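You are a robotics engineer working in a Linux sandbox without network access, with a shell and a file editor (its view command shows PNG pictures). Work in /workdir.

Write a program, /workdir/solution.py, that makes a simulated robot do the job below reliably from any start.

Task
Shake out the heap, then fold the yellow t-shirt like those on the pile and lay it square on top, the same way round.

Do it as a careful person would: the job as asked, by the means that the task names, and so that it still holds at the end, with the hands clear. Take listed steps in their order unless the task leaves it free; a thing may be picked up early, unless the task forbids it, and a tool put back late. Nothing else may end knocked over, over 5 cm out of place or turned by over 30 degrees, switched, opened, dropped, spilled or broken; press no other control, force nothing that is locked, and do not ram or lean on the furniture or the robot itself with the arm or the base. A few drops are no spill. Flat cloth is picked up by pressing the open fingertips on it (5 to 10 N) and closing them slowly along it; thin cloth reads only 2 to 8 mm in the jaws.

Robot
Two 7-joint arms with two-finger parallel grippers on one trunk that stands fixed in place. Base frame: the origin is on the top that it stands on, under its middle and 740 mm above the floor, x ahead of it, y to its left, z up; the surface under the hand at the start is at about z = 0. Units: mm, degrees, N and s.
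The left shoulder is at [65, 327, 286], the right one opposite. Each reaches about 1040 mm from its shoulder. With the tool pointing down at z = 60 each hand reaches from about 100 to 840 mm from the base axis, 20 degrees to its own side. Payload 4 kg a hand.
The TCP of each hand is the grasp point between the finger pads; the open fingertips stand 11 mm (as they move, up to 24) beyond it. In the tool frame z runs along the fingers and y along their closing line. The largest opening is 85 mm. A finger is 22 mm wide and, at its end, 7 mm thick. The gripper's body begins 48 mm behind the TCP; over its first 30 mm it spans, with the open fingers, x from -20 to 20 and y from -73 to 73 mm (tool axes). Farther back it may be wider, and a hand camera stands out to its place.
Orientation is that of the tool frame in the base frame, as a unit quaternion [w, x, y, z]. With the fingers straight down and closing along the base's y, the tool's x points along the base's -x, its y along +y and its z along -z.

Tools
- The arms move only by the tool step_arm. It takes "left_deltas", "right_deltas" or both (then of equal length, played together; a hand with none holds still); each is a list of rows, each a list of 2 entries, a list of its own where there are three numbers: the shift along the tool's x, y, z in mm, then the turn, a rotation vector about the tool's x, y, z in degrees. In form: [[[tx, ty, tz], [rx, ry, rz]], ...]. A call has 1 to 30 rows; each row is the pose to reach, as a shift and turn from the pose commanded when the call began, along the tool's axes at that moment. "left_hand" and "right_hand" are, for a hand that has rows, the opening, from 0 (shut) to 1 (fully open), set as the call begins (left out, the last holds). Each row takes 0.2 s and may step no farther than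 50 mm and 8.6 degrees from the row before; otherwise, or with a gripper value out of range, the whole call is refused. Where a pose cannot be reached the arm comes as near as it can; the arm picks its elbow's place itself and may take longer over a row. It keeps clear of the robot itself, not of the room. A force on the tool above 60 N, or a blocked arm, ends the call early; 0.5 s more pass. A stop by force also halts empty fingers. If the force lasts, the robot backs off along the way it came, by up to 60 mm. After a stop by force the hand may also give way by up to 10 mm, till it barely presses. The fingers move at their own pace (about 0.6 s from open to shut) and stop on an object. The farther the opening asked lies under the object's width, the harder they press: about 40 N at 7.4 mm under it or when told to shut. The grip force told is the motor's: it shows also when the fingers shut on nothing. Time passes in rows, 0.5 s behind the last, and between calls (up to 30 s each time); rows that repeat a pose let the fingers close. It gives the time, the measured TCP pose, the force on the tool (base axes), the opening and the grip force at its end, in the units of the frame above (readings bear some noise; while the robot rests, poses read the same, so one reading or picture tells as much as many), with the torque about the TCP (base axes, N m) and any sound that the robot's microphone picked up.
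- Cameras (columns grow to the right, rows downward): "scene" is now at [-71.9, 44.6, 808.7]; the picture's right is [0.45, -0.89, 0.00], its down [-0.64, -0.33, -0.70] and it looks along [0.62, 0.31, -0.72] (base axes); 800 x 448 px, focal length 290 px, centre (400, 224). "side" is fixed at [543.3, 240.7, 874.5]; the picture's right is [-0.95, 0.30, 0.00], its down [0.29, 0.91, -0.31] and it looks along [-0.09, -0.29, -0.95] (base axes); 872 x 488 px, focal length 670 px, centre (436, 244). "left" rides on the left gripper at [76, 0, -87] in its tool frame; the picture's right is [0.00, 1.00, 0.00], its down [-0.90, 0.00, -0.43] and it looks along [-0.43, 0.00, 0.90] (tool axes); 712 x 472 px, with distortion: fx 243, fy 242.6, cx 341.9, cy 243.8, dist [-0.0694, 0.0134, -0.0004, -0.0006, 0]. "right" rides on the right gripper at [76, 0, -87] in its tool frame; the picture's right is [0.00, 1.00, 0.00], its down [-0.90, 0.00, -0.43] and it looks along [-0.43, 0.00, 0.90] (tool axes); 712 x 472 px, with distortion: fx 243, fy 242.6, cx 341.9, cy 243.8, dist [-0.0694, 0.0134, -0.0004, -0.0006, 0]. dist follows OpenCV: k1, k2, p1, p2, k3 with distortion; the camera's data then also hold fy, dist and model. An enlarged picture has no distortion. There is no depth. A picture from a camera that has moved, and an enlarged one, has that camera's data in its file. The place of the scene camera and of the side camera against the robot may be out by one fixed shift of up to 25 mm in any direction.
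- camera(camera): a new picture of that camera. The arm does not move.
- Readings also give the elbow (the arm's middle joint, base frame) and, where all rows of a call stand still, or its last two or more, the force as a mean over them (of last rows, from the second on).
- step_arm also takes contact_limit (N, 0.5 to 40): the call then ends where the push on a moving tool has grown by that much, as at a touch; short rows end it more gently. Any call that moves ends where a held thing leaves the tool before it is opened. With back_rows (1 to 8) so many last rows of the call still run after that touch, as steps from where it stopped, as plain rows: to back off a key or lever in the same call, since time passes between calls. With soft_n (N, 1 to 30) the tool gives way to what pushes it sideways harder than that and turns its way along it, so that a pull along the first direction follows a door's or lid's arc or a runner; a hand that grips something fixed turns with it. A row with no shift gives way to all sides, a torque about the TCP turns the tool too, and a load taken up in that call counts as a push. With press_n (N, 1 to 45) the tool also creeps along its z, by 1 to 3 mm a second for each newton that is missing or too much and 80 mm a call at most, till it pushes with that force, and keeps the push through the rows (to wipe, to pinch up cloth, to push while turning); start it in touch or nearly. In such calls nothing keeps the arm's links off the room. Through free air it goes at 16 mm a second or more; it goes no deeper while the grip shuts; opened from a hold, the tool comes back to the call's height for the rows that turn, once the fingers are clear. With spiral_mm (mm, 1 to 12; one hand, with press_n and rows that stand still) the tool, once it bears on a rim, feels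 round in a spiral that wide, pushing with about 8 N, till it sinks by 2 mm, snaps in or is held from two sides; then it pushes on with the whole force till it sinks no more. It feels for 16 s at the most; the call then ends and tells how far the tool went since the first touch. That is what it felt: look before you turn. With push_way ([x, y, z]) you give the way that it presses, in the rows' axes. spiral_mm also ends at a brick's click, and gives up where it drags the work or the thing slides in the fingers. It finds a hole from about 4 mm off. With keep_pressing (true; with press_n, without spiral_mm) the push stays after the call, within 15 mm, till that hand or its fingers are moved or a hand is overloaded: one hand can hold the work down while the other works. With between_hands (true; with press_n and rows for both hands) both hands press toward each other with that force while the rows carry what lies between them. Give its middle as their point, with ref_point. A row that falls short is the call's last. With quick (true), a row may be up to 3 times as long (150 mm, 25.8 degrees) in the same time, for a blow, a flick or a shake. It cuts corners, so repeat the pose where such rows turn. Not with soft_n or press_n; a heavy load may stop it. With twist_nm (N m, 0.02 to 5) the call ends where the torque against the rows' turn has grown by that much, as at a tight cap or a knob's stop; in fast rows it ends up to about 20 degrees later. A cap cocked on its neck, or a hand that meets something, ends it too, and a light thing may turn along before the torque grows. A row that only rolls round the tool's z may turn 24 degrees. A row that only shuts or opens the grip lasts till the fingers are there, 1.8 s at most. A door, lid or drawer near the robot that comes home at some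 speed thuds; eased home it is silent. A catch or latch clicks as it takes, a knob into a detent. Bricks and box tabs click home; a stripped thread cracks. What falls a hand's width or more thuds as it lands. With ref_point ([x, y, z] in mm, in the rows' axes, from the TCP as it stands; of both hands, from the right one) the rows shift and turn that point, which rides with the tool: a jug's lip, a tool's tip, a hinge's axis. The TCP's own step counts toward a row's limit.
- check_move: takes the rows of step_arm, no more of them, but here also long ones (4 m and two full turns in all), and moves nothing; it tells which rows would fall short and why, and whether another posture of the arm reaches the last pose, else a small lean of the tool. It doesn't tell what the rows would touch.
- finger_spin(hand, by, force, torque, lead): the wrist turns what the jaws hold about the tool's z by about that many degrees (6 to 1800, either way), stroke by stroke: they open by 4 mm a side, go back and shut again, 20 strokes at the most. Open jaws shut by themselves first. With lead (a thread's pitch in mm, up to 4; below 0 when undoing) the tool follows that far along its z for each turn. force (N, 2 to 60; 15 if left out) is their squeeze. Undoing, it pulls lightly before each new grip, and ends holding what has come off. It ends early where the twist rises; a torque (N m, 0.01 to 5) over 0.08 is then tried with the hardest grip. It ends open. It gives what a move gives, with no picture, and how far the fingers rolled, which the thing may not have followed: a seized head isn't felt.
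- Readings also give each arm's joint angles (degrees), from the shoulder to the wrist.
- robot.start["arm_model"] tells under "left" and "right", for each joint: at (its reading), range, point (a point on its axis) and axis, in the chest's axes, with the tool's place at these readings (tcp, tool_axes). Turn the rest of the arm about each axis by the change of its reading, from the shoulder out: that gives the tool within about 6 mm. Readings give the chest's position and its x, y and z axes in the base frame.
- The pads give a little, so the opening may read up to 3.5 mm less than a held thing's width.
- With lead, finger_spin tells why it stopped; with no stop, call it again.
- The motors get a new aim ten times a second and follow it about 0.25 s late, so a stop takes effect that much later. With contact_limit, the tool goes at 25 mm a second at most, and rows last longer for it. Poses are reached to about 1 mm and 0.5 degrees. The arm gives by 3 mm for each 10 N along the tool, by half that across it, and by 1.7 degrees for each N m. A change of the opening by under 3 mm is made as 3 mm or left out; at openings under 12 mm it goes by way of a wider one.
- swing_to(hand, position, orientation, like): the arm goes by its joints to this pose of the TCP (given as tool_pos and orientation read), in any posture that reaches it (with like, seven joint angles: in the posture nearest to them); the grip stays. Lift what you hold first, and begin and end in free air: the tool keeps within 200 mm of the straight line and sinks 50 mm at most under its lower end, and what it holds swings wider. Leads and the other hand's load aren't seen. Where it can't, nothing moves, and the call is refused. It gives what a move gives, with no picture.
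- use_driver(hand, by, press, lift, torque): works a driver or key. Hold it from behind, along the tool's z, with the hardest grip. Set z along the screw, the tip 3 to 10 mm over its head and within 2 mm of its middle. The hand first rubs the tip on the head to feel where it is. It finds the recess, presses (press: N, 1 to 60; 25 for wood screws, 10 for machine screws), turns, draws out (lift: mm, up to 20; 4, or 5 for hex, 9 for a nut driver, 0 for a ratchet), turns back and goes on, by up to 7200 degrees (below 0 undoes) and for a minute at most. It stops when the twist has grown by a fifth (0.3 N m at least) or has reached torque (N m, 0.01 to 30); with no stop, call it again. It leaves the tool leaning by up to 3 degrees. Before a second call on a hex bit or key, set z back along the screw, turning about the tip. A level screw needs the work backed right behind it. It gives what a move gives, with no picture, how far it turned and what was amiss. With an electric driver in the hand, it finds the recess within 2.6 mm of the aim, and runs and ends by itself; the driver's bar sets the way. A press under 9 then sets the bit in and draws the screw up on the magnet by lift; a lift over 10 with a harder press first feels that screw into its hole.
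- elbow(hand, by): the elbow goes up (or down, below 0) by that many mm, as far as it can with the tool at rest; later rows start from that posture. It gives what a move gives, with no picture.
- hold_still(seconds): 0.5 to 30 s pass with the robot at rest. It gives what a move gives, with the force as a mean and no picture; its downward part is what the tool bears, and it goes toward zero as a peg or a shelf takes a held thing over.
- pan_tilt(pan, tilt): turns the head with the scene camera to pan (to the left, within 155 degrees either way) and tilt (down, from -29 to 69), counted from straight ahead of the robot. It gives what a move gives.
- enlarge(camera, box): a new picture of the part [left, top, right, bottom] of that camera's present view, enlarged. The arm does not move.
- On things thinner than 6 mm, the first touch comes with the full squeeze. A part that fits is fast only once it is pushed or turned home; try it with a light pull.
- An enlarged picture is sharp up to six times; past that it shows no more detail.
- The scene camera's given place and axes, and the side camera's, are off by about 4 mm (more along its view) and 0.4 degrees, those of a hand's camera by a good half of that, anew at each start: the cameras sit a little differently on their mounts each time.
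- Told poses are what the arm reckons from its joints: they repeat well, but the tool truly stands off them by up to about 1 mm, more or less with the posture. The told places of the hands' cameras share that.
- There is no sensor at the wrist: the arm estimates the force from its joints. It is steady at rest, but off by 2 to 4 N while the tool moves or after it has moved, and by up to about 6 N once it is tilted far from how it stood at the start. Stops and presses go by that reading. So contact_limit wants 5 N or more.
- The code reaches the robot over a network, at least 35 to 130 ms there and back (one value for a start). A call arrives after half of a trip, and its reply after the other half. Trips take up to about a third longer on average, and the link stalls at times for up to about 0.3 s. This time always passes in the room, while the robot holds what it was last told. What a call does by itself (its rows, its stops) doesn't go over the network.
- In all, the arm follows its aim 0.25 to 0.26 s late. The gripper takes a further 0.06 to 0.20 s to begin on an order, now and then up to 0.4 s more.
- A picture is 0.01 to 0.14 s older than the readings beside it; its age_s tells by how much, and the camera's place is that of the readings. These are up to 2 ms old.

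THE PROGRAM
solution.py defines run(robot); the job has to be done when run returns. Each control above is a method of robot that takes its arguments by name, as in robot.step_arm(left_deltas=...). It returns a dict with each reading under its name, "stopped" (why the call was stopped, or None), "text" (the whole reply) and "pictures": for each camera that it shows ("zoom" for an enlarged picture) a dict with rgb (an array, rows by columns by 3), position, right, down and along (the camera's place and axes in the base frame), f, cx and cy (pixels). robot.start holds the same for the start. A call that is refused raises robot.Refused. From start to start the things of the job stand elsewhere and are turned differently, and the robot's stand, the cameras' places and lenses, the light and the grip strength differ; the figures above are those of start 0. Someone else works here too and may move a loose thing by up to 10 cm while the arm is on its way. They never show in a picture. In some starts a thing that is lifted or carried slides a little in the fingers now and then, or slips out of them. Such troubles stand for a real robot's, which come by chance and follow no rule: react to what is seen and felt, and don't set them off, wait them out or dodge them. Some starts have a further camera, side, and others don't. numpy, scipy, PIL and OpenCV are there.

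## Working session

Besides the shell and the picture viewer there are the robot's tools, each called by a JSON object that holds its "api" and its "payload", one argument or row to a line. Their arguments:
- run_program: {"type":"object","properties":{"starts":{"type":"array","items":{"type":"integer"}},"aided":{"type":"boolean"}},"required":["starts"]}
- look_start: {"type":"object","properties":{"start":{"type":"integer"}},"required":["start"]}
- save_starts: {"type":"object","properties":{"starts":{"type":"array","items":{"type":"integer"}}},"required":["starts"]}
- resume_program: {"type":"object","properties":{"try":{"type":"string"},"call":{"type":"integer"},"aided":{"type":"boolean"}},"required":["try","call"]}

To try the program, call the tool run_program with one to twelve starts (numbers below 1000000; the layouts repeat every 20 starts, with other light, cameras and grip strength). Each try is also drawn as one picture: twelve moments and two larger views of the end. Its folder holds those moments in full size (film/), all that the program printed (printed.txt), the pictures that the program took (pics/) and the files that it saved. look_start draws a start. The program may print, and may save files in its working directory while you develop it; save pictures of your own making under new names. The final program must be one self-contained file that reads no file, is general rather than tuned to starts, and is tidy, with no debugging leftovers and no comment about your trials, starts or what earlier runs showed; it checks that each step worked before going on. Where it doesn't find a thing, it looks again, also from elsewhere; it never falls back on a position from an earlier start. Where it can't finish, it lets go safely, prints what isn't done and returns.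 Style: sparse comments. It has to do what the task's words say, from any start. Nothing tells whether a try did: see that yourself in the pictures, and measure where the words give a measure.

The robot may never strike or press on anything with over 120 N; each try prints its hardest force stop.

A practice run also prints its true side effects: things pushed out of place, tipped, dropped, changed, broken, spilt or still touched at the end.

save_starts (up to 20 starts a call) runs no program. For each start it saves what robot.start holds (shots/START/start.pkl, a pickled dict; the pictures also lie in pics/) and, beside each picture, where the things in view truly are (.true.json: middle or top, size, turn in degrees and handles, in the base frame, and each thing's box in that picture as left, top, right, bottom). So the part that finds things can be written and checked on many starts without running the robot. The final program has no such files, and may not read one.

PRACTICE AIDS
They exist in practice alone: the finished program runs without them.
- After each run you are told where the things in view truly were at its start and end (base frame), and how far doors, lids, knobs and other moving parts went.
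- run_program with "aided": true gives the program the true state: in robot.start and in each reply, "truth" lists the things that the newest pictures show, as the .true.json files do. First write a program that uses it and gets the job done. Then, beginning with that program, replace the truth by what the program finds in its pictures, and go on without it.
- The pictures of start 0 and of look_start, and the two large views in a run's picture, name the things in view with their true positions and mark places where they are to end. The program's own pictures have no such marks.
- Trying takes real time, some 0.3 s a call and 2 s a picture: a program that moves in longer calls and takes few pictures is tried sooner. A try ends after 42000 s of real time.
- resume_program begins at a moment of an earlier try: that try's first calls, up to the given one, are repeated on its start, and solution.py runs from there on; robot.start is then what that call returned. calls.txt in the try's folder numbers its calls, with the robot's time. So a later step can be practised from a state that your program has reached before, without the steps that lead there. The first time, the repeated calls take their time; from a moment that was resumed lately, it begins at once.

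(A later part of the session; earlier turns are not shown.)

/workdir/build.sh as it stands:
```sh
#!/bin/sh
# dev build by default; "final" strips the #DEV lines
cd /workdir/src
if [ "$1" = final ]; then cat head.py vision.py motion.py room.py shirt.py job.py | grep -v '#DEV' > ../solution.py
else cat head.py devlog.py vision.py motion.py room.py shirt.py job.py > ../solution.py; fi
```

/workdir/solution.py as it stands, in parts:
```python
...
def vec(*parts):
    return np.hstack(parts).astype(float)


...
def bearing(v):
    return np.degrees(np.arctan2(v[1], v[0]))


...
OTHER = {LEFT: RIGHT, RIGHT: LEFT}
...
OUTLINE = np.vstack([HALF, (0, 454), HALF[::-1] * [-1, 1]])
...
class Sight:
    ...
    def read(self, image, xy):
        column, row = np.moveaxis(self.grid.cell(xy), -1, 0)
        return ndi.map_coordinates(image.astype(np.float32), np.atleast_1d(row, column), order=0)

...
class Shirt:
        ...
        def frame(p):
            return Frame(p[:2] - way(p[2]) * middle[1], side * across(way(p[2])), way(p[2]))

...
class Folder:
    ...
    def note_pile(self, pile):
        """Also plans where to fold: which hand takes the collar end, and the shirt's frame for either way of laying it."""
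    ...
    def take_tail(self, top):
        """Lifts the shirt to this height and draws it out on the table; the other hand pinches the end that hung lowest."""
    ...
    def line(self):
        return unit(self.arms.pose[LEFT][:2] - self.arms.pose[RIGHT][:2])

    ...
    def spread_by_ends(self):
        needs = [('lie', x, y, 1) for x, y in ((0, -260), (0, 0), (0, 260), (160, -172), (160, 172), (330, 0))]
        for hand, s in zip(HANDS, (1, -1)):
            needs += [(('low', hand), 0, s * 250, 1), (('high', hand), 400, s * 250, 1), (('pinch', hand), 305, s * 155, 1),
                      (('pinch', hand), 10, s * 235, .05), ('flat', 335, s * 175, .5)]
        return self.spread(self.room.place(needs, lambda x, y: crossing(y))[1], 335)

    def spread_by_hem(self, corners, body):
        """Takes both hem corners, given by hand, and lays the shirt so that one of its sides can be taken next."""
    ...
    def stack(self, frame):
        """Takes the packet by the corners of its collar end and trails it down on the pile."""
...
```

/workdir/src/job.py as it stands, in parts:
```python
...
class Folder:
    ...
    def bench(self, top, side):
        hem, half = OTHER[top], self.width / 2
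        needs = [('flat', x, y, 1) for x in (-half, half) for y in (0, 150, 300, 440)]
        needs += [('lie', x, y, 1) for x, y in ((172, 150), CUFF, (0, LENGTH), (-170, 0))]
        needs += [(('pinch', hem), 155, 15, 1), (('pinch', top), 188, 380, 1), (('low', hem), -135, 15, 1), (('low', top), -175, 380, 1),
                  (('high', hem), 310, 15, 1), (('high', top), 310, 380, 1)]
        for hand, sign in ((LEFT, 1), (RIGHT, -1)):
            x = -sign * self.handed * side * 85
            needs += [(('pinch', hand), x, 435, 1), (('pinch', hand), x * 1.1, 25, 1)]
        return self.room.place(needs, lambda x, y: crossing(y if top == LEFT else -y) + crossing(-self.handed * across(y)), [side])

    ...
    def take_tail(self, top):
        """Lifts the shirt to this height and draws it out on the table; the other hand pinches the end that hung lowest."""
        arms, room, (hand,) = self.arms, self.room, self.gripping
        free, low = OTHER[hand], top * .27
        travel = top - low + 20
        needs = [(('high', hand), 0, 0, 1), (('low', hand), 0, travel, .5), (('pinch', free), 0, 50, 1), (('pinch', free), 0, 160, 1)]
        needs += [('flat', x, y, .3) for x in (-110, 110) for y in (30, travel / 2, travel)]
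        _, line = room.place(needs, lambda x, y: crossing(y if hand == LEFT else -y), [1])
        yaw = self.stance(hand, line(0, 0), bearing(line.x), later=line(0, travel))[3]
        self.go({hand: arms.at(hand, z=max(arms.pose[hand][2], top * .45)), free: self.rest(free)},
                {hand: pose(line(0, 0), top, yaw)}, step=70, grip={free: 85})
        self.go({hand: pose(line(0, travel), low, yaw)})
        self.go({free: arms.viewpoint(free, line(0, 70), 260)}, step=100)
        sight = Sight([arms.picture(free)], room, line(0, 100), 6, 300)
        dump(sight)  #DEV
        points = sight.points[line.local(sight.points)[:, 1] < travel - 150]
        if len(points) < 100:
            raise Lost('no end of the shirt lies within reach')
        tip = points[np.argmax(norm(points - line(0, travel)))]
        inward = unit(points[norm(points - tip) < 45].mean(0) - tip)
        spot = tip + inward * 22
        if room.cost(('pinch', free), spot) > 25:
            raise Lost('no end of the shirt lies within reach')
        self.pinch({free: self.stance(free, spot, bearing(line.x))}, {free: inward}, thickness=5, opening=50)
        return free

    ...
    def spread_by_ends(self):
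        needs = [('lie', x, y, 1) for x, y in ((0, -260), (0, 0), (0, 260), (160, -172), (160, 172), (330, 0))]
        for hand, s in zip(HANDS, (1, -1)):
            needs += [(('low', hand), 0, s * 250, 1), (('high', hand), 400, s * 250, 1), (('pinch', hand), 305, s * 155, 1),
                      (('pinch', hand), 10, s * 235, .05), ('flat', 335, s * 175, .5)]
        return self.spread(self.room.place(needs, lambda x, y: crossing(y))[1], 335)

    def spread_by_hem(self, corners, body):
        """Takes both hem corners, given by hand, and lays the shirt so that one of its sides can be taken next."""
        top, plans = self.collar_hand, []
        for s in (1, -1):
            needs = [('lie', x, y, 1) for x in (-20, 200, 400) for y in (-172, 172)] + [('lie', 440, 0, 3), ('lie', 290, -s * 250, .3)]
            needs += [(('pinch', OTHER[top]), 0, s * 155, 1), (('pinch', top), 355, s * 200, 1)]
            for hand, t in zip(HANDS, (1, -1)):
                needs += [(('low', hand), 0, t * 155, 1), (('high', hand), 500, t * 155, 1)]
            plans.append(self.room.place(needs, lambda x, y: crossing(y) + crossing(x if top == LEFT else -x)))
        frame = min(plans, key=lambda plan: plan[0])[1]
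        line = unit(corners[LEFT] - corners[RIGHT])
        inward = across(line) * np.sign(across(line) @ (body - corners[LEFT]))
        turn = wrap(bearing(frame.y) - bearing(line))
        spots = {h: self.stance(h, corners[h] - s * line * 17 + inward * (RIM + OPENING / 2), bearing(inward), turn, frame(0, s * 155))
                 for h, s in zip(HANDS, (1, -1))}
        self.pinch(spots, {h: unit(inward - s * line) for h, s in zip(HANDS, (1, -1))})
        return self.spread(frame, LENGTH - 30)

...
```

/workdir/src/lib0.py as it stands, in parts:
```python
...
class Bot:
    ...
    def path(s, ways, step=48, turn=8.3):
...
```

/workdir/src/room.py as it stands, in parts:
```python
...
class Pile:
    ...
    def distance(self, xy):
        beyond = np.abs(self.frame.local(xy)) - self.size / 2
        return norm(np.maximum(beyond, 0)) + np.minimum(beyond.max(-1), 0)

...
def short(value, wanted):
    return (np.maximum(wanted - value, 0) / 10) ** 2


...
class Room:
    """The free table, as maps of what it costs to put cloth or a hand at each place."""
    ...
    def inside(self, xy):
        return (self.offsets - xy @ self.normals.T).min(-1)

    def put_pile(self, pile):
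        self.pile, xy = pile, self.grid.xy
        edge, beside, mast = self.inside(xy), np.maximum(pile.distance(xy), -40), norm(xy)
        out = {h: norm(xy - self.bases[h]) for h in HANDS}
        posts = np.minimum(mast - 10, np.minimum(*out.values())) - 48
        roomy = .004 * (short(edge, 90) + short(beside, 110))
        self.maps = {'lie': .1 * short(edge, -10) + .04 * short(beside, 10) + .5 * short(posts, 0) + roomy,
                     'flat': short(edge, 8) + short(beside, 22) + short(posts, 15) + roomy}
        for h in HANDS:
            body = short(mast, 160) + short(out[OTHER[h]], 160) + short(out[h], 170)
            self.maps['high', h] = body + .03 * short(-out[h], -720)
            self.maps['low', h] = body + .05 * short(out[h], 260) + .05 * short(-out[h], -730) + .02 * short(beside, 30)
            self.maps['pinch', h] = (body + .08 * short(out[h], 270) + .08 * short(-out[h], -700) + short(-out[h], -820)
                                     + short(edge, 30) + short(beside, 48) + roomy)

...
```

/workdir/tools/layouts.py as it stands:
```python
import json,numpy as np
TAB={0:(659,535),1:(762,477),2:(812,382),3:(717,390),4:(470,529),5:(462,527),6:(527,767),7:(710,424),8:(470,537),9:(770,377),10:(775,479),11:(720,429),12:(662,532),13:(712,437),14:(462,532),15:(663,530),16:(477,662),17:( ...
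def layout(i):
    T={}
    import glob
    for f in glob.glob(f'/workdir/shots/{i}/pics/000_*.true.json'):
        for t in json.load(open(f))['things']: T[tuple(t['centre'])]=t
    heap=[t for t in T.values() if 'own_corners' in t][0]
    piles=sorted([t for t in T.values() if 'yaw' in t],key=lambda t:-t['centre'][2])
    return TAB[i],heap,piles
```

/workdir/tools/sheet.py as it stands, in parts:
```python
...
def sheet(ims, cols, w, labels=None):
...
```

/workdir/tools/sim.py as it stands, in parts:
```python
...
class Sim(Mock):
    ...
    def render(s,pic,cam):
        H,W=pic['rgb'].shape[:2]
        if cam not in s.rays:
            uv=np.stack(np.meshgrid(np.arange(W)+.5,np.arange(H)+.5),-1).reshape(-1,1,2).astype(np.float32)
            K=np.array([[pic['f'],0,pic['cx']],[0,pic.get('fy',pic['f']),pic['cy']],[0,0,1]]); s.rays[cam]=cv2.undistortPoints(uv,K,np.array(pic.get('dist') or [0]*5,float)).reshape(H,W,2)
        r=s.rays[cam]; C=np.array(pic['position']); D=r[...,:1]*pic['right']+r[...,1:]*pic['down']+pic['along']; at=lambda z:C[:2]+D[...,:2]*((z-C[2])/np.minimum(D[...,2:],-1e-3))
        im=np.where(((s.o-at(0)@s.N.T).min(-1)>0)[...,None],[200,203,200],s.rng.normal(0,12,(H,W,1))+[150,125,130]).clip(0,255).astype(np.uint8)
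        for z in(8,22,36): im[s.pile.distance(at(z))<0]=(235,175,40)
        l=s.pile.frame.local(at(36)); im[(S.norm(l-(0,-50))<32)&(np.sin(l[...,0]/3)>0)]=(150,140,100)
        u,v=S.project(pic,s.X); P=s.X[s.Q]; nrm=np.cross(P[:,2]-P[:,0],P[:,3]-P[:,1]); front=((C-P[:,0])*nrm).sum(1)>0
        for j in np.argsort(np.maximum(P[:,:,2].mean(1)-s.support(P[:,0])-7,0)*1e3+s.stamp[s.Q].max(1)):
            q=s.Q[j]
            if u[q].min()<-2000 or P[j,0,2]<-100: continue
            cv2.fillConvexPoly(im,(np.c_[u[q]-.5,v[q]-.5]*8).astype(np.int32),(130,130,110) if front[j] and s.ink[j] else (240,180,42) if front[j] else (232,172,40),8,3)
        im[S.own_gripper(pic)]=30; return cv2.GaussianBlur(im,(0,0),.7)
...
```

```bash
cd /workdir && sed -i "s/np.array(pic.get('dist') or \[0\]\*5,float)/np.array([0]*5 if pic.get('dist') is None else pic['dist'],float)/" tools/sim.py && ./build.sh && time python tools/sim.py 12 && cat /tmp/m12/log.txt | cut -c1-220 | head -120
```

```text
Not done: the shirt is not folded and stacked
12 t 137 box [   1. -260.] [ 162. -165.] neck [ 135. -240.] ['LOST the cloth slipped out', 'LOST a hand did not get there', 'LOST a hand did not get there', 'LOST a hand did not get there', 'LOST a hand did not get there', 'LOST a hand did not get there', 'LOST a hand did not get there', 'LOST a hand did not get there', 'LOST a hand did not get there', 'LOST a hand did not get there', 'LOST a hand did not get there'] [(24, '\nrow 5 close: arms 285 mast -3'), (26, '\nrow 0 close: arms 104 mast -62'), (27, '\nrow 0 close: arms 89 mast -61'), (28, '\nrow 0 close: arms 110 mast -15'), (29, '\nrow 0 close: arms 110 mast -12'), (30, '\nrow 0 close: arms 110 mast -11'), (31, '\nrow 0 close: arms 110 mast -11'), (32, '\nrow 0 close: arms 110 mast -11'), (40, '\nrow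 0 close: arms 99 mast -11\nright short row 6 by 46 q 
  #1 t=3 work/survey swing_to L[330. 330. 444.] F[0. 0. 0.] w85.0 q[-0. -6.  0. 87.  0. 99.  0.]  
  #2 t=6 work/survey swing_to R[ 330. -330.  444.] F[0. 0. 0.] w85.0 q[-0. -6.  0. 87.  0. 99.  0.]  
  #3 t=7.5 work/survey pan_tilt  
  #4 camera scene
  #5 t=8.2 work/survey 1 L[297. 304. 474.] F[0. 0. 0.] w85.0 q[  2. -10.  -3.  85.  -0. 103.   1.] R[ 297. -304.  474.] F[0. 0. 0.] w85.0 q[  2. -10.  -3.  85.  -0. 103.   1.]  
  #6 camera left
  #7 camera right
  #8 t=9.4 work/survey 3 L[558. 218. 474.] F[0. 0. 0.] w85.0 q[ 10.  24.  -6.  45.   3. 103.  -1.] R[ 558. -218.  474.] F[0. 0. 0.] w85.0 q[ 10.  24.  -6.  45.   3. 103.  -1.]  
  #9 camera left
  #10 camera right
pile [331. 280.] 115 [201. 229.] 36.0 collar hand left [(np.float64(4.3), array([ 290., -110.]), 33), (np.float64(3.6), array([230., -90.]), 36)]
  #11 t=10.8 work/take_heap 4 L[319. 480. 404.] F[0. 0. 0.] w85.0 q[-17.  -2.  12.  91.   1.  91.  -0.] R[510. 111. 353.] F[0. 0. 0.] w85.0 q[ 41.  42. -10.  38.   7.  93.  -3.]  
  #12 camera right
  #13 t=11.7 work/take_heap 2 R[561. 161. 194.] F[0. 0. 0.] w85.0 q[43. 60. -7. 29.  6. 86. -2.]  
  #14 t=12.8 work/take_heap 3 R[562. 162.  86.] F[0. 0. 0.] w60.00000000000001 q[43. 69. -5. 29.  4. 82. -1.]  
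      mock grip right [-52. 430.] 1
  #15 t=13.5 work/take_heap 1 R[563. 163.  86.] F[0. 0. 0.] w4.0 q[43. 69. -4. 29.  4. 82. -1.]  
  #16 t=14.2 work/take_heap 1 R[562. 162. 126.] F[0. 0. 0.] w4.0 q[43. 65. -4. 30.  4. 84. -1.]  
  #17 t=17.4 work/take_tail 13 L[320. 480. 404.] F[0. 0. 0.] w85.0 q[-27.  -2.   3.  91.   0.  91.   0.] R[ -30. -170.  423.] F[0. 0. 0.] w4.0 q[ 71. -21. -26.  99.  -9. 100. -30.]  
  #18 t=21.9 work/take_tail 20 R[-262. -379.  132.] F[0. 0. 0.] w4.0 q[  51.  -84.  -58.  122.  -66.  113. -116.]  
  #19 t=24.9 work/take_tail 9 L[ -65. -153.  284.] F[0. 0. 0.] w85.0 q[ -40.  -35. -114.   81.  -35.   79.   31.]  NOTE ['row 5 close: arms 285 mast -3']
  #20 camera left
   sight 1 [-104. -237.]
  #21 t=26.4 take_tail/pinch 3 L[  83. -132.  180.] F[0. 0. 0.] w50.0 q[ -54.  -47. -106.   93.  -47.   76.   94.]  NOTE ['row 0 close: arms 104 mast -62']
  #22 t=27.7 take_tail/pinch 4 L[  83. -132.   30.] F[0. 0. 0.] w50.0 q[-53. -77. -93. 102. -78.  85. 112.]  NOTE ['row 0 close: arms 89 mast -61']
  #23 t=28.6 take_tail/pinch 2 L[  82. -132.   30.] F[0. 0. 0.] w50.0 q[-53. -86. -83. 102. -84.  96. 113.]  NOTE ['row 0 close: arms 110 mast -15']
      mock grip left [146.  17.] 6
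  #24 t=29.7 take_tail/pinch 3 L[  82. -132.   30.] F[0. 0. 0.] w4.0 q[-55. -97. -69. 102. -93. 112. 113.]  NOTE ['row 0 close: arms 110 mast -12']
  #25 t=30.4 take_tail/pinch 1 L[  82. -132.   36.] F[0. 0. 0.] w4.0 q[-55. -96. -69. 102. -92. 111. 113.]  NOTE ['row 0 close: arms 110 mast -11']
  #26 t=31.1 work/release 1 R[-262. -379.  132.] F[0. 0. 0.] w36.0 q[  51.  -84.  -58.  122.  -66.  113. -116.]  NOTE ['row 0 close: arms 110 mast -11']
  #27 t=32.2 work/release 3 R[-262. -379.  225.] F[0. 0. 0.] w36.0 q[  53.  -71.  -54.  113.  -56.  113. -120.]  NOTE ['row 0 close: arms 110 mast -11']
  #28 t=40.6 take_ends/take_tail 22 L[ 303. -157.  640.] F[0. 0. 0.] w4.0 q[-95. -28. -92.  28. -63. 108. -92.] R[ 320. -480.  404.] F[0. 0. 0.] w85.0 q[ 92. -46.  53.  92.  39. 114. -61.]  NOTE ['row 0 close: arms 99 ma
  #29 t=44.2 take_ends/take_tail 15 L[644. 164. 192.] F[0. 0. 0.] w4.0 q[-141.  -76.  -70.   57.  -89.  114.  -25.]  
  #30 t=45.7 take_ends/take_tail 5 R[ 305. -159.  284.] F[0. 0. 0.] w85.0 q[142. -41.  62. 116.  41.  83. -55.]  
  #31 camera right
   sight 2 [381. -99.]
  #32 t=46.7 take_tail/pinch 2 R[375. -98. 180.] F[0. 0. 0.] w50.0 q[164. -53.  90. 110.  54.  79. -46.]  
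  #33 t=48.0 take_tail/pinch 4 R[375. -98.  30.] F[0. 0. 0.] w50.0 q[169. -81.  90. 119.  82.  86. -62.]  
  #34 t=48.9 take_tail/pinch 2 R[375. -98.  30.] F[0. 0. 0.] w50.0 q[170. -90.  82. 119.  86.  97. -64.]  
      mock grip right [-203.  385.] 10
  #35 t=50.0 take_tail/pinch 3 R[375. -98.  30.] F[0. 0. 0.] w4.0 q[172. -98.  73. 118.  89. 109. -65.]  
  #36 t=50.7 take_tail/pinch 1 R[375. -98.  36.] F[0. 0. 0.] w4.0 q[172. -97.  73. 118.  88. 108. -65.]  
  #37 t=54.1 spread/hang 13 L[  26. -135.  418.] F[0. 0. 0.] w4.0 q[ -53.  -40.  -90.   57.  -45.  114. -123.] R[-131. -488.  420.] F[0. 0. 0.] w4.0 q[ 109.  -37.  -48.   93.  -29.  111. -145.]  NOTE ['row 5 close: arms 
  #38 t=56.5 spread/hang 5 L[ 45. -93. 419.] F[0. 0. 0.] w4.0 q[ -48.  -40.  -80.   67.  -44.  114. -117.] R[-150. -531.  419.] F[0. 0. 0.] w4.0 q[ 104.  -39.  -55.   88.  -34.  113. -145.] STOP touch NOTE ['row 0 close:
  #39 t=59.6 spread/hang 10 L[  39. -106.  419.] F[0. 0. 0.] w4.0 q[ -49.  -36.  -91.   64.  -39.  110. -123.] R[-145. -518.  419.] F[0. 0. 0.] w4.0 q[ 110.  -35.  -56.   89.  -30.  109. -151.]  NOTE ['row 0 close: arms 
  #40 t=60.9 spread/hang 4 L[ 47. -86. 419.] F[0. 0. 0.] w4.0 q[ -46.  -38.  -81.   68.  -42.  113. -117.] R[-153. -537.  419.] F[0. 0. 0.] w4.0 q[ 107.  -36.  -59.   87.  -32.  110. -151.] STOP touch NOTE ['row 0 close:
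span 479
  #41 t=62.3 spread/lay 4 L[-172.    4.  389.] F[0. 0. 0.] w4.0 q[ -10.  -46.  -70.   77.  -47.  114. -108.] R[-367. -434.  389.] F[0. 0. 0.] w4.0 q[  53.  -43.  -81.   69.  -46.  111. -160.]  NOTE ['row 0 close: arms 23
  #42 t=65.4 spread/lay 13 L[ 197. -161.   34.] F[0. 0. 0.] w4.0 q[-72. -97. -68.  91. -96. 112. -85.] R[   3. -599.   34.] F[0. 0. 0.] w4.0 q[ 121.  -98.  -63.  137.  -76.  114. -141.]  NOTE ['row 0 close: arms 311 mast
  #43 t=66.1 spread/release 1 L[ 198. -161.   34.] F[0. 0. 0.] w36.0 q[-72. -96. -69.  91. -96. 111. -85.] R[   2. -599.   34.] F[0. 0. 0.] w36.0 q[ 120.  -98.  -63.  137.  -76.  115. -141.]  NOTE ['row 0 close: arms 110
  #44 t=67.2 spread/release 3 L[ 220. -171.  127.] F[0. 0. 0.] w36.0 q[-75. -83. -70.  84. -85. 110. -85.] R[  25. -609.  127.] F[0. 0. 0.] w36.0 q[ 125.  -86.  -53.  130.  -61.  115. -146.]  NOTE ['row 0 close: arms 109
  #45 t=71.9 look/view 11 L[   8. -127.  424.] F[0. 0. 0.] w85.0 q[-45. -44. -74.  65. -54. 114.  42.] R[-151. -458.  424.] F[0. 0. 0.] w85.0 q[-40. -33.  62.  89.  23. 113. -45.]  NOTE ['row 0 close: arms 119 mast -63',
  #46 camera left
  #47 camera right
   sight 3 [ -53. -312.]
shirt fit 0.76 (array([180., 396.]), array([-153.,   90.])) [-12. -24.   0.]
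   flat 0.96 0.48 0.44
  #48 t=74.0 take_ends/take_corner 8 R[ 320. -481.  404.] F[0. 0. 0.] w85.0 q[-11.  -3.  19.  91.   1.  91.  -1.]  NOTE ['row 0 close: arms 10 mast -69']
  #49 t=76.0 take_corner/pinch 5 L[ -86. -261.  264.] F[0. 0. 0.] w50.0 q[-55. -66. -80.  47. -78. 113. -43.]  NOTE ['row 0 close: arms 53 mast -50']
  #50 t=77.7 take_corner/pinch 6 L[ -86. -260.   33.] F[0. 0. 0.] w50.0 q[ -52.  -98.  -61.   67. -110.  113.  -36.]  
  #51 t=78.6 take_corner/pinch 2 L[ -86. -260.   33.] F[0. 0. 0.] w50.0 q[ -52.  -97.  -62.   67. -108.  112.  -36.]  
      mock grip left [103. 221.] 6
  #52 t=79.7 take_corner/pinch 3 L[ -86. -260.   33.] F[0. 0. 0.] w4.0 q[ -51.  -96.  -64.   67. -106.  111.  -35.]  
  #53 t=80.4 take_corner/pinch 1 L[ -86. -260.   39.] F[0. 0. 0.] w4.0 q[ -51.  -95.  -65.   67. -105.  110.  -35.]  
  #54 t=83.4 take_ends/take_tail 12 L[ 304. -158.  640.] F[0. 0. 0.] w4.0 q[-96. -28. -90.  27. -65. 109. -91.] R[ 320. -480.  404.] F[0. 0. 0.] w85.0 q[-24.  -2.   6.  91.   0.  91.  -0.]  NOTE ['row 4 close: arms -7 ma
  #55 t=86.9 take_ends/take_tail 15 L[644. 164. 191.] F[0. 0. 0.] w4.0 q[-141.  -76.  -70.   57.  -89.  114.  -25.]  
  #56 t=88.4 take_ends/take_tail 5 R[ 305. -158.  284.] F[0. 0. 0.] w85.0 q[  7.  -3. -26. 114.  -2.  63.   3.]  
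  #57 camera right
   sight 4 [381. -99.]
  #58 t=89.6 take_tail/pinch 3 R[468. -21. 180.] F[0. 0. 0.] w50.0 q[ 24.  36. -21.  83.  14.  64.  -3.]  
  #59 t=90.9 take_tail/pinch 4 R[468. -21.  30.] F[0. 0. 0.] w50.0 q[ 30.  47. -12.  92.  14.  42.  -3.]  
  #60 t=91.8 take_tail/pinch 2 R[468. -21.  30.] F[0. 0. 0.] w50.0 q[ 30.  47. -11.  92.  12.  42.  -2.]  
      mock grip right [-177.  396.] 10
  #61 t=92.9 take_tail/pinch 3 R[468. -20.  30.] F[0. 0. 0.] w4.0 q[32. 47. -9. 92. 10. 42. -0.]  
  #62 t=93.6 take_tail/pinch 1 R[468. -21.  36.] F[0. 0. 0.] w4.0 q[32. 46. -9. 92.  9. 43.  0.]  
  #63 t=98.8 spread/hang 17 L[   4. -185.  419.] F[0. 0. 0.] w4.0 q[ -62.  -41. -107.   43.  -44.  115. -133.] R[-109. -439.  420.] F[0. 0. 0.] w4.0 q[-44. -40.  39. 100.  26. 112.  96.]  NOTE ['row 6 close: arms 120 mas
  #64 t=102.2 spread/hang 7 L[  33. -118.  419.] F[0. 0. 0.] w4.0 q[ -50.  -41.  -84.   61.  -46.  115. -120.] R[-139. -506.  419.] F[0. 0. 0.] w4.0 q[-29. -38.  52.  93.  31. 110. 105.] STOP touch NOTE ['row 0 close: ar
  #65 t=105.3 spread/hang 10 L[  27. -131.  419.] F[0. 0. 0.] w4.0 q[ -52.  -39.  -92.   58.  -43.  113. -124.] R[-134. -492.  419.] F[0. 0. 0.] w4.0 q[-50. -27.  52.  95.  22. 102. 122.]  NOTE ['row 0 close: arms 14 mas
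  #66 t=106.7 spread/hang 5 L[  37. -110.  419.] F[0. 0. 0.] w4.0 q[ -50.  -39.  -86.   63.  -43.  113. -120.] R[-142. -513.  419.] F[0. 0. 0.] w4.0 q[-46. -24.  58.  93.  21. 100. 126.] STOP touch NOTE ['row 0 close: ar
span 426
  #67 t=108.0 spread/lay 4 L[-183.  -20.  389.] F[0. 0. 0.] w0.0 q[ -14.  -46.  -73.   72.  -50.  114. -111.] R[-357. -410.  389.] F[0. 0. 0.] w4.0 q[-37. -38.  87.  75.  39. 103. 123.]  NOTE ['row 0 close: arms 34 mast 
LOST the cloth slipped out
  #68 t=119.2 take_ends/take_tail 30 L[320. 480. 403.] F[0. 0. 0.] w85.0 q[-23.  -2.   7.  91.   0.  91.  -0.] R[537. 120. 311.] F[0. 0. 0.] w4.0 q[-145.  -62.  173.    4.  173. -115.  173.]  NOTE ['row 0 close: arms 111
LOST a hand did not get there
  #69 t=121.2 take_ends/take_tail 6 L[320. 480. 404.] F[0. 0. 0.] w85.0 q[-26.  -2.   4.  91.   0.  91.   0.] R[537. 120. 311.] F[0. 0. 0.] w4.0 q[-145.  -62.  173.    4.  173. -115.  173.]  NOTE ['right short row 0 by 1
LOST a hand did not get there
  #70 t=123.2 take_ends/take_tail 6 L[320. 480. 404.] F[0. 0. 0.] w85.0 q[-28.  -2.   2.  91.   0.  91.   0.] R[537. 120. 311.] F[0. 0. 0.] w4.0 q[-145.  -62.  173.    4.  173. -115.  173.]  NOTE ['right short row 0 by 1
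LOST a hand did not get there
  #71 t=125.2 take_ends/take_tail 6 L[320. 480. 404.] F[0. 0. 0.] w85.0 q[-29.  -2.   1.  91.  -0.  91.   0.] R[537. 120. 311.] F[0. 0. 0.] w4.0 q[-145.  -62.  173.    4.  173. -115.  173.]  NOTE ['right short row 0 by 1
LOST a hand did not get there
  #72 t=127.2 take_ends/take_tail 6 L[320. 480. 404.] F[0. 0. 0.] w85.0 q[-30.  -2.   1.  91.  -0.  91.   0.] R[537. 120. 312.] F[0. 0. 0.] w4.0 q[-145.  -62.  173.    4.  173. -115.  173.]  NOTE ['right short row 0 by 1
LOST a hand did not get there
  #73 t=129.2 take_ends/take_tail 6 L[320. 480. 404.] F[0. 0. 0.] w85.0 q[-30.  -2.   0.  91.  -0.  91.   0.] R[537. 120. 311.] F[0. 0. 0.] w4.0 q[-145.  -62.  173.    4.  173. -115.  173.]  NOTE ['right short row 0 by 1
LOST a hand did not get there
  #74 t=131.2 take_ends/take_tail 6 L[320. 480. 404.] F[0. 0. 0.] w85.0 q[-30.  -2.   0.  91.  -0.  91.   0.] R[537. 120. 311.] F[0. 0. 0.] w4.0 q[-145.  -62.  173.    4.  173. -115.  173.]  NOTE ['right short row 0 by 1
LOST a hand did not get there
  #75 t=133.2 take_ends/take_tail 6 L[320. 480. 404.] F[0. 0. 0.] w85.0 q[-30.  -2.   0.  91.  -0.  91.   0.] R[537. 120. 311.] F[0. 0. 0.] w4.0 q[-145.  -62.  173.    4.  173. -115.  173.]  NOTE ['right short row 0 by 1
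LOST a hand did not get there
  #76 t=135.2 take_ends/take_tail 6 L[320. 480. 404.] F[0. 0. 0.] w85.0 q[-30.  -2.   0.  91.  -0.  91.   0.] R[537. 120. 312.] F[0. 0. 0.] w4.0 q[-145.  -62.  173.    4.  173. -115.  173.]  NOTE ['right short row 0 by 1
LOST a hand did not get there
  #77 t=137.2 take_ends/take_tail 6 L[320. 480. 404.] F[0. 0. 0.] w85.0 q[-30.  -2.   0.  91.  -0.  91.   0.] R[537. 120. 312.] F[0. 0. 0.] w4.0 q[-145.  -62.  173.    4.  173. -115.  173.]  NOTE ['right short row 0 by 1
LOST a hand did not get there
real	0m15.528s
user	0m15.386s
sys	0m0.288s
```

```bash
cd /workdir && cat tools/layouts.py tools/mock.py && cat tools/sheet.py
```

```text
import json,numpy as np
TAB={0:(659,535),1:(762,477),2:(812,382),3:(717,390),4:(470,529),5:(462,527),6:(527,767),7:(710,424),8:(470,537),9:(770,377),10:(775,479),11:(720,429),12:(662,532),13:(712,437),14:(462,532),15:(663,530),16:(477,662),17:(462,537),18:(708,382),19:(815,332)}
def layout(i):
    T={}
    import glob
    for f in glob.glob(f'/workdir/shots/{i}/pics/000_*.true.json'):
        for t in json.load(open(f))['things']: T[tuple(t['centre'])]=t
    heap=[t for t in T.values() if 'own_corners' in t][0]
    piles=sorted([t for t in T.values() if 'yaw' in t],key=lambda t:-t['centre'][2])
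    return TAB[i],heap,piles
"Kinematic stand-in for the robot: checks row limits and reach."
import sys,pickle,numpy as np; sys.path.insert(0,'/workdir/src')
from lib0 import Arm,Rot
class Refused(Exception): pass
class Mock:
    Refused=Refused
    def __init__(s,i):
        s.start=pickle.load(open(f'/workdir/shots/{i}/start.pkl','rb'))
        import json
        T={}
        for c in ('scene','left','right'):
            for t in json.load(open(f'/workdir/shots/{i}/pics/000_{c}.true.json'))['things']: T[tuple(t['centre'])]=t
        s.start['truth']=list(T.values())
        s.A={h:Arm(s.start['arm_model'][h],np.array(s.start['chest position'])) for h in('left','right')}
        s.q={h:np.radians(s.start[h+'_joint angles']) for h in s.A}; s.w={h:85. for h in s.A}; s.t=0; s.bad=[]; s.minsep=1e9
    def read(s,text=''):
        L={'time':round(s.t,1),'stopped':None,'text':'time'+text,'pictures':{}}
        for h,a in s.A.items():
            p,R,P,_=a.fk(s.q[h])
            L[h+'_tool_pos']=np.round(p,1).tolist(); L[h+'_orientation']=np.round(np.roll(Rot.from_matrix(R).as_quat(),1),3).tolist()
            L[h+'_ft_force']=[0,0,0]; L[h+'_grip_width']=s.w[h]; L[h+'_grip_force']=0; L[h+'_joint angles']=np.degrees(s.q[h]).round(1).tolist(); L[h+'_elbow']=P[3].tolist()
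        return L
    def swing_to(s,hand,position,orientation,like=None):
        q,e=s.A[hand].ik(np.array(position),Rot.from_quat(np.roll(orientation,-1)),np.radians(like),200)
        if e>2: raise Refused('swing')
        if np.abs(np.degrees(q)-like).max()>8: print('like differs',np.degrees(q),like)
        s.q[hand]=q; s.t+=3; return s.read()
    def sep(s):
        pts={}
        for h,a in s.A.items():
            p,R,P,_=a.fk(s.q[h]); c=[]
            for A,B,r in((P[1],P[3],48),(P[3],P[5],45),(P[5],p-R[:,2]*110,45),(p-R[:,2]*110,p-R[:,2]*48,40),(p-R[:,2]*48,p,12)):
                c+=[np.r_[A+(B-A)*k,r] for k in np.linspace(0,1,8)]
            c+=[np.r_[p+R@[76,0,-87],25],np.r_[p+R@[55,0,-160],30]]+[np.r_[p+R@[0,k*(25+s.w[h]*.35),-50],20] for k in(-1,1)]
            pts[h]=np.array(c)
        a,b=pts['left'],pts['right']
        d=(np.linalg.norm(a[:,None,:3]-b[None,:,:3],axis=2)-a[:,None,3]-b[None,:,3]).min()
        mast=np.array([[0,0,50],[40,0,100],[0,0,150]]+[[-z*.08,0,z] for z in range(200,850,50)])
        m=min((np.linalg.norm(c[:,None,:3]-mast[None],axis=2)-c[:,None,3]-45).min() for c in(a,b))
        return d,m
    def step_arm(s,**kw):
        hs=[h for h in s.A if h+'_deltas' in kw]; n=len(kw[hs[0]+'_deltas']); assert 1<=n<=30
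        k=3 if kw.get('quick') else 1; txt=''
        assert not(kw.get('quick') and ('press_n' in kw or 'soft_n' in kw))
        base={h:s.A[h].fk(s.q[h])[:2] for h in hs}; prev={h:(np.zeros(3),Rot.identity()) for h in hs}
        for h in s.A:
            if h+'_hand' in kw: assert h in hs and 0<=kw[h+'_hand']<=1; s.w[h]=max(4.,85*kw[h+'_hand'])
        for i in range(n):
            dt=.2
            for h in hs:
                assert len(kw[h+'_deltas'])==n
                t,r=kw[h+'_deltas'][i]; t=np.array(t); r=Rot.from_rotvec(r,degrees=True)
                if np.linalg.norm(t-prev[h][0])>50*k or np.degrees((prev[h][1].inv()*r).magnitude())>8.6*k: raise Refused(f'row {i} {np.linalg.norm(t-prev[h][0])} {np.degrees((prev[h][1].inv()*r).magnitude())}')
                prev[h]=(t,r); p,R=base[h]
                q0=s.q[h].copy(); q=q0.copy(); q[2]*=.8
                q,e=s.A[h].ik(p+R@t,Rot.from_matrix(R)*r,q)
                dt=max(dt,np.degrees(np.abs(q-q0)).max()/60); s.q[h]=q
                if e>3: txt+=f'\n{h} short row {i} by {e:.0f} q {np.degrees(q).round()}'
            s.t+=dt
            d,m=s.sep()
            if d<10 or m<10: txt+=f'\nrow {i} close: arms {d:.0f} mast {m:.0f}'
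            if txt: break
        if txt: s.bad.append(txt)
        s.t+=.5; return s.read(txt)
    def pan_tilt(s,**kw): s.t+=1.5; return s.read()
    def hold_still(s,seconds): s.t+=seconds; return s.read()
    def camera(s,camera): return {'pictures':{camera:s.start['pictures'][camera]},'text':''}
    def enlarge(s,camera,box): return {'pictures':{'zoom':s.start['pictures'][camera]},'text':''}
import cv2, numpy as np, sys
def sheet(ims, cols, w, labels=None):
    out=[]
    h=max(int(im.shape[0]*w/im.shape[1]) for im in ims)
    for i,im in enumerate(ims):
        r=cv2.resize(im,(w,int(im.shape[0]*w/im.shape[1])),interpolation=cv2.INTER_AREA)
        c=np.zeros((h,w,3),np.uint8); c[:r.shape[0]]=r
        if labels: 
            cv2.putText(c,str(labels[i]),(4,16),0,0.5,(0,0,0),3);cv2.putText(c,str(labels[i]),(4,16),0,0.5,(255,255,255),1)
        out.append(c)
    while len(out)%cols: out.append(np.zeros_like(out[0]))
    return np.vstack([np.hstack(out[i:i+cols]) for i in range(0,len(out),cols)])
if __name__=='__main__':
    o,cols,w=sys.argv[1],int(sys.argv[2]),int(sys.argv[3]); fs=sys.argv[4:]
    cv2.imwrite(o,sheet([cv2.imread(f) for f in fs],cols,w,[f[-32:] for f in fs]))
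```

```bash
cd /workdir && python - <<'E'
import re
p='src/room.py'; s=open(p).read()
s=s.replace("""            body = short(mast, 160) + short(out[OTHER[h]], 160) + short(out[h], 170)
""","""            aside = np.abs(bearing((xy - self.bases[h]).T).T)
            body = short(mast, 170) + short(out[OTHER[h]], 160) + short(out[h], 170) + 9 * short(-aside, -66)
""")
open(p,'w').write(s)
E
cat > tools/plans.py <<'E'
import sys,numpy as np,cv2; sys.path[:0]=['/workdir','/workdir/tools']
import solution as S
from sim import Sim
from sheet import sheet
import os; os.chdir('/tmp')
class Stop(Exception): pass
ims=[]
for i in map(int,sys.argv[2:] or range(20)):
    m=Sim(i); F=S.Folder(m); F.room=S.Room((m.N,m.o),F.arms); F.note_pile(m.pile)
    im=np.full((400,460,3),60,np.uint8); px=lambda p:np.round(np.c_[230-np.atleast_2d(p)[:,1]*.33,340-np.atleast_2d(p)[:,0]*.33]).astype(np.int32)
    g=np.stack(np.meshgrid(np.arange(460),np.arange(400)),-1); xy=np.dstack([(340-g[...,1])/.33,(230-g[...,0])/.33])
    im[F.room.inside(xy)>0]=230; im[m.pile.distance(xy)<0]=(40,190,240)
    cv2.line(im,*map(tuple,px([m.pile.frame(0,0),m.pile.frame(0,115)])),(0,0,0),2)
    for b in(*F.room.bases.values(),(0,0)): cv2.circle(im,tuple(px(b)[0]),15,(90,90,90),-1)
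    txt=F.collar_hand[0]
    if sys.argv[1]=='b':
      for (sd,(c,f)),col in zip(F.benches.items(),((0,0,255),(255,0,0))):
        txt+=f' {c:.0f}'
        if f: o=S.OUTLINE.copy(); o[:,0]=np.maximum(o[:,0],-105); cv2.polylines(im,[px(f.origin+o@f.axes)],True,col,1)
    else:
      place=F.room.place; got=[]
      def spy(*a,**k): r=place(*a,**k); got.append(r); return r
      F.room.place=spy
      def stop(*a,**k): raise Stop
      F.spread=F.pinch=F.go=stop
      try: F.spread_by_ends()
      except Stop: c,f=got[-1]; txt+=f' e{c:.0f}'; cv2.polylines(im,[px(f.origin+np.array([(0,-260),(0,260),(110,172),(335,172),(335,-172),(110,-172)])@f.axes)],True,(0,0,255),1)
      got.clear()
      try: F.spread_by_hem({'left':S.vec(400,100),'right':S.vec(400,-100)},S.vec(500,0))
      except Stop: c,f=min(got,key=lambda g:g[0]); txt+=f' h{c:.0f}'; cv2.polylines(im,[px(f.origin+(S.OUTLINE[:,::-1]-(20,0))@f.axes)],True,(255,0,0),1)
      for h,col in(('left',(0,160,0)),('right',(160,0,160))):
        F.gripping={h}
        try: F.take_tail(620)
        except Stop: c,f=got[-1]; txt+=f' {h[0]}{c:.0f}'; cv2.arrowedLine(im,*map(tuple,px([f(0,0),f(0,470)])),col,1,tipLength=.05)
    cv2.putText(im,f'{i}: '+txt,(4,20),0,.7,(255,255,255),2); ims.append(im)
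cv2.imwrite('/workdir/v/plans.png',sheet(ims,5,380))
E
./build.sh && time python tools/plans.py b
```

```text
real	0m3.572s
user	0m3.562s
sys	0m0.200s
```

View /workdir/v/plans.png

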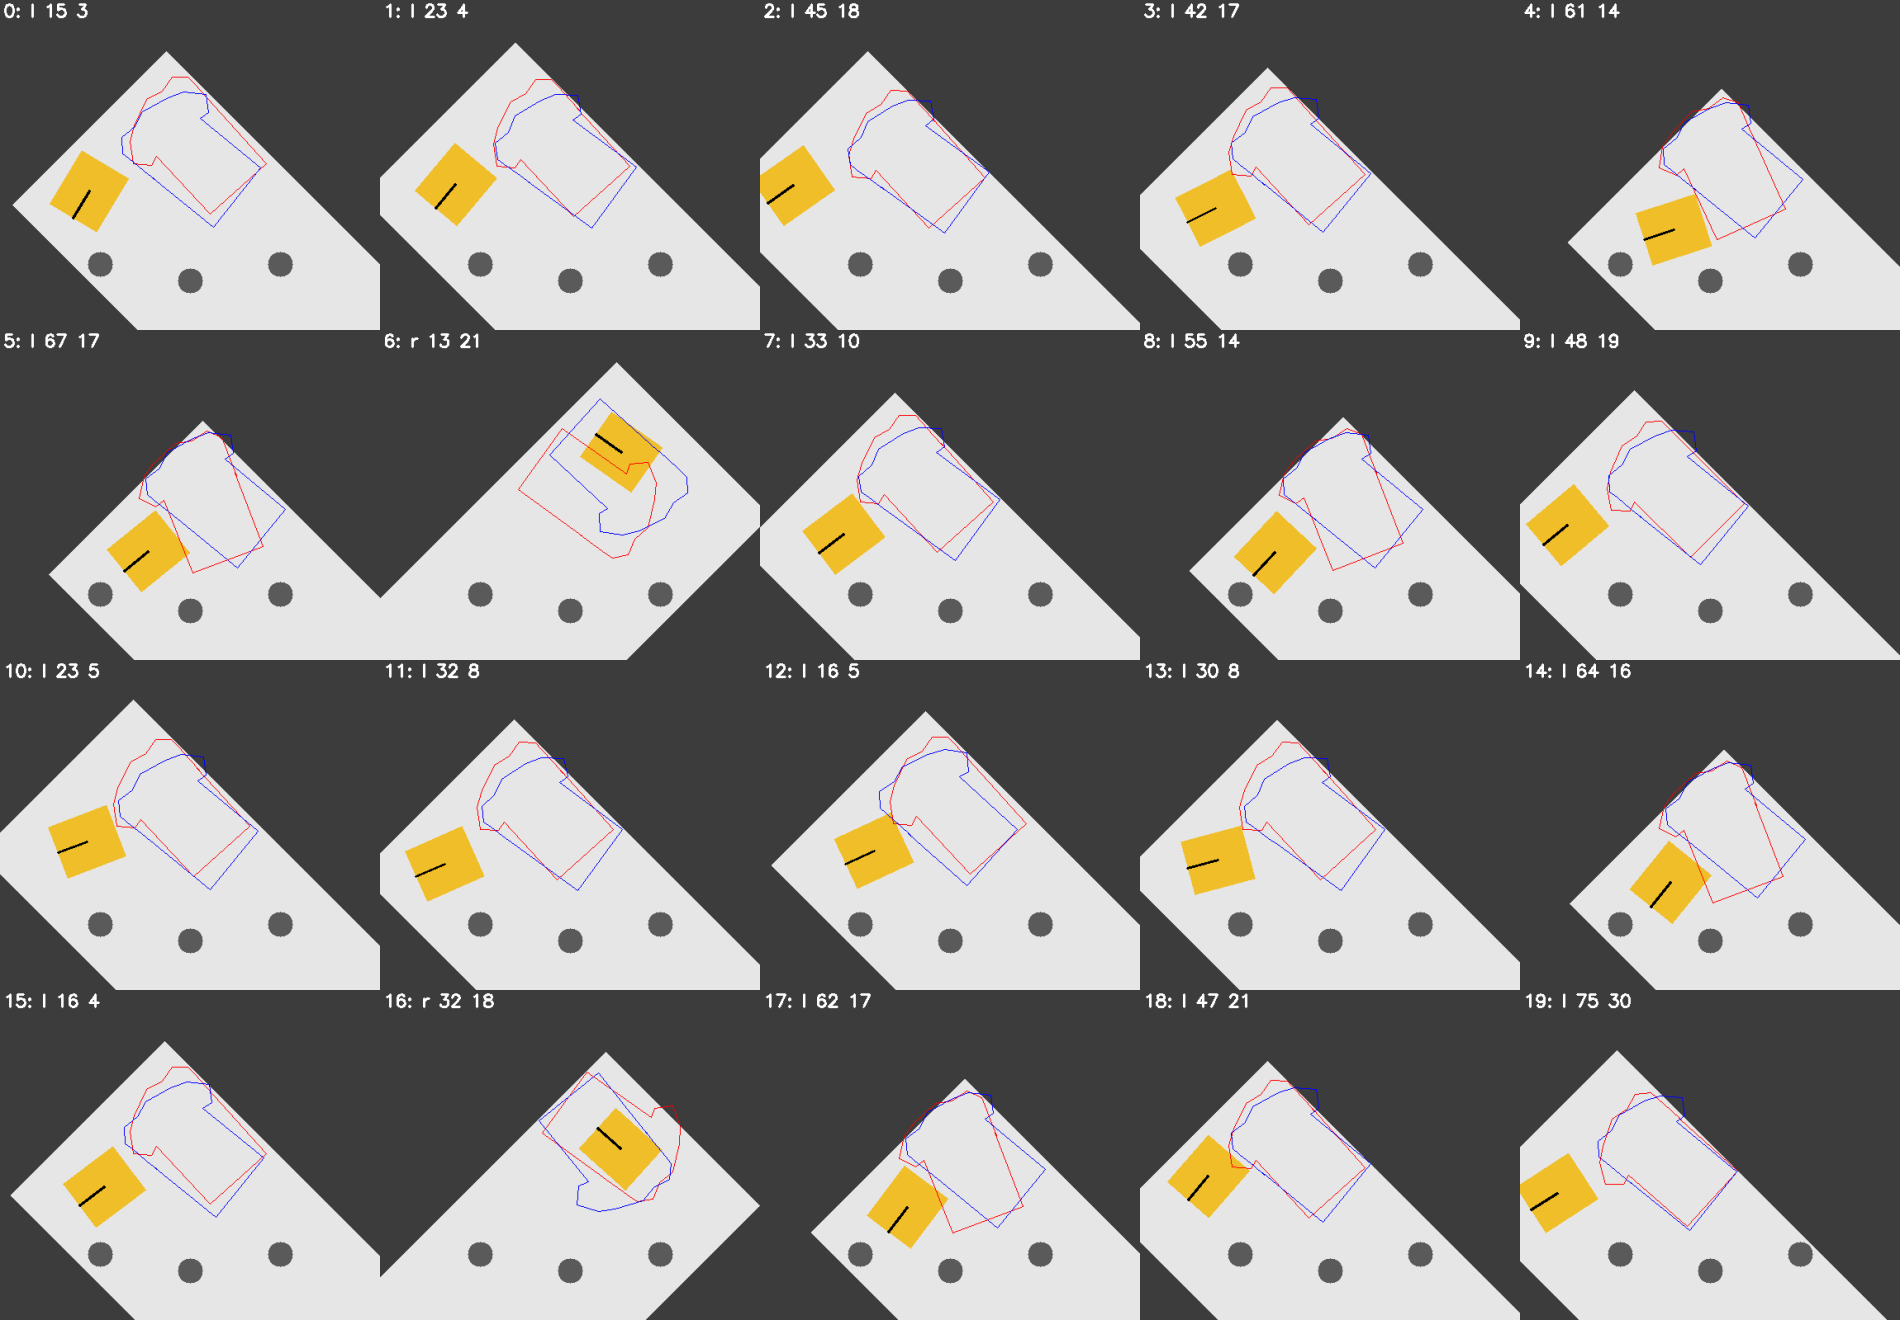

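```bash
cd /workdir && python - <<'E'
p='src/job.py'; s=open(p).read()
s=s.replace("needs = [('flat', x, y, 1) for x in (-half, half) for y in (0, 150, 300, 440)]","needs = [('flat', x, y, 1) for x in (-half, 0, half) for y in (0, 110, 220, 330, 440)]")
s=s.replace("((0, -260), (0, 0), (0, 260), (160, -172), (160, 172), (330, 0))]","((0, -260), (0, -130), (0, 0), (0, 130), (0, 260), (160, -172), (160, 0), (160, 172), (330, 0))]")
s=s.replace("for x in (-20, 200, 400) for y in (-172, 172)]","for x in (-20, 120, 260, 400) for y in (-172, 0, 172)]")
s=s.replace("for x in (-110, 110) for y in (30, travel / 2, travel)]","for x in (-110, 0, 110) for y in (30, travel / 3, travel * 2 / 3, travel)]")
open(p,'w').write(s)
E
./build.sh && python tools/plans.py b 6 16 4 12 19 && cp v/plans.png v/p1.png && python tools/plans.py o 0 2 4 5 6 7 12 16 18 19 && python - <<'E'
import cv2,numpy as np
cv2.imwrite('/workdir/v/plans.png',np.vstack([cv2.imread('/workdir/v/p1.png'),cv2.imread('/workdir/v/plans.png')]))
E
```

```text
(no output)
```

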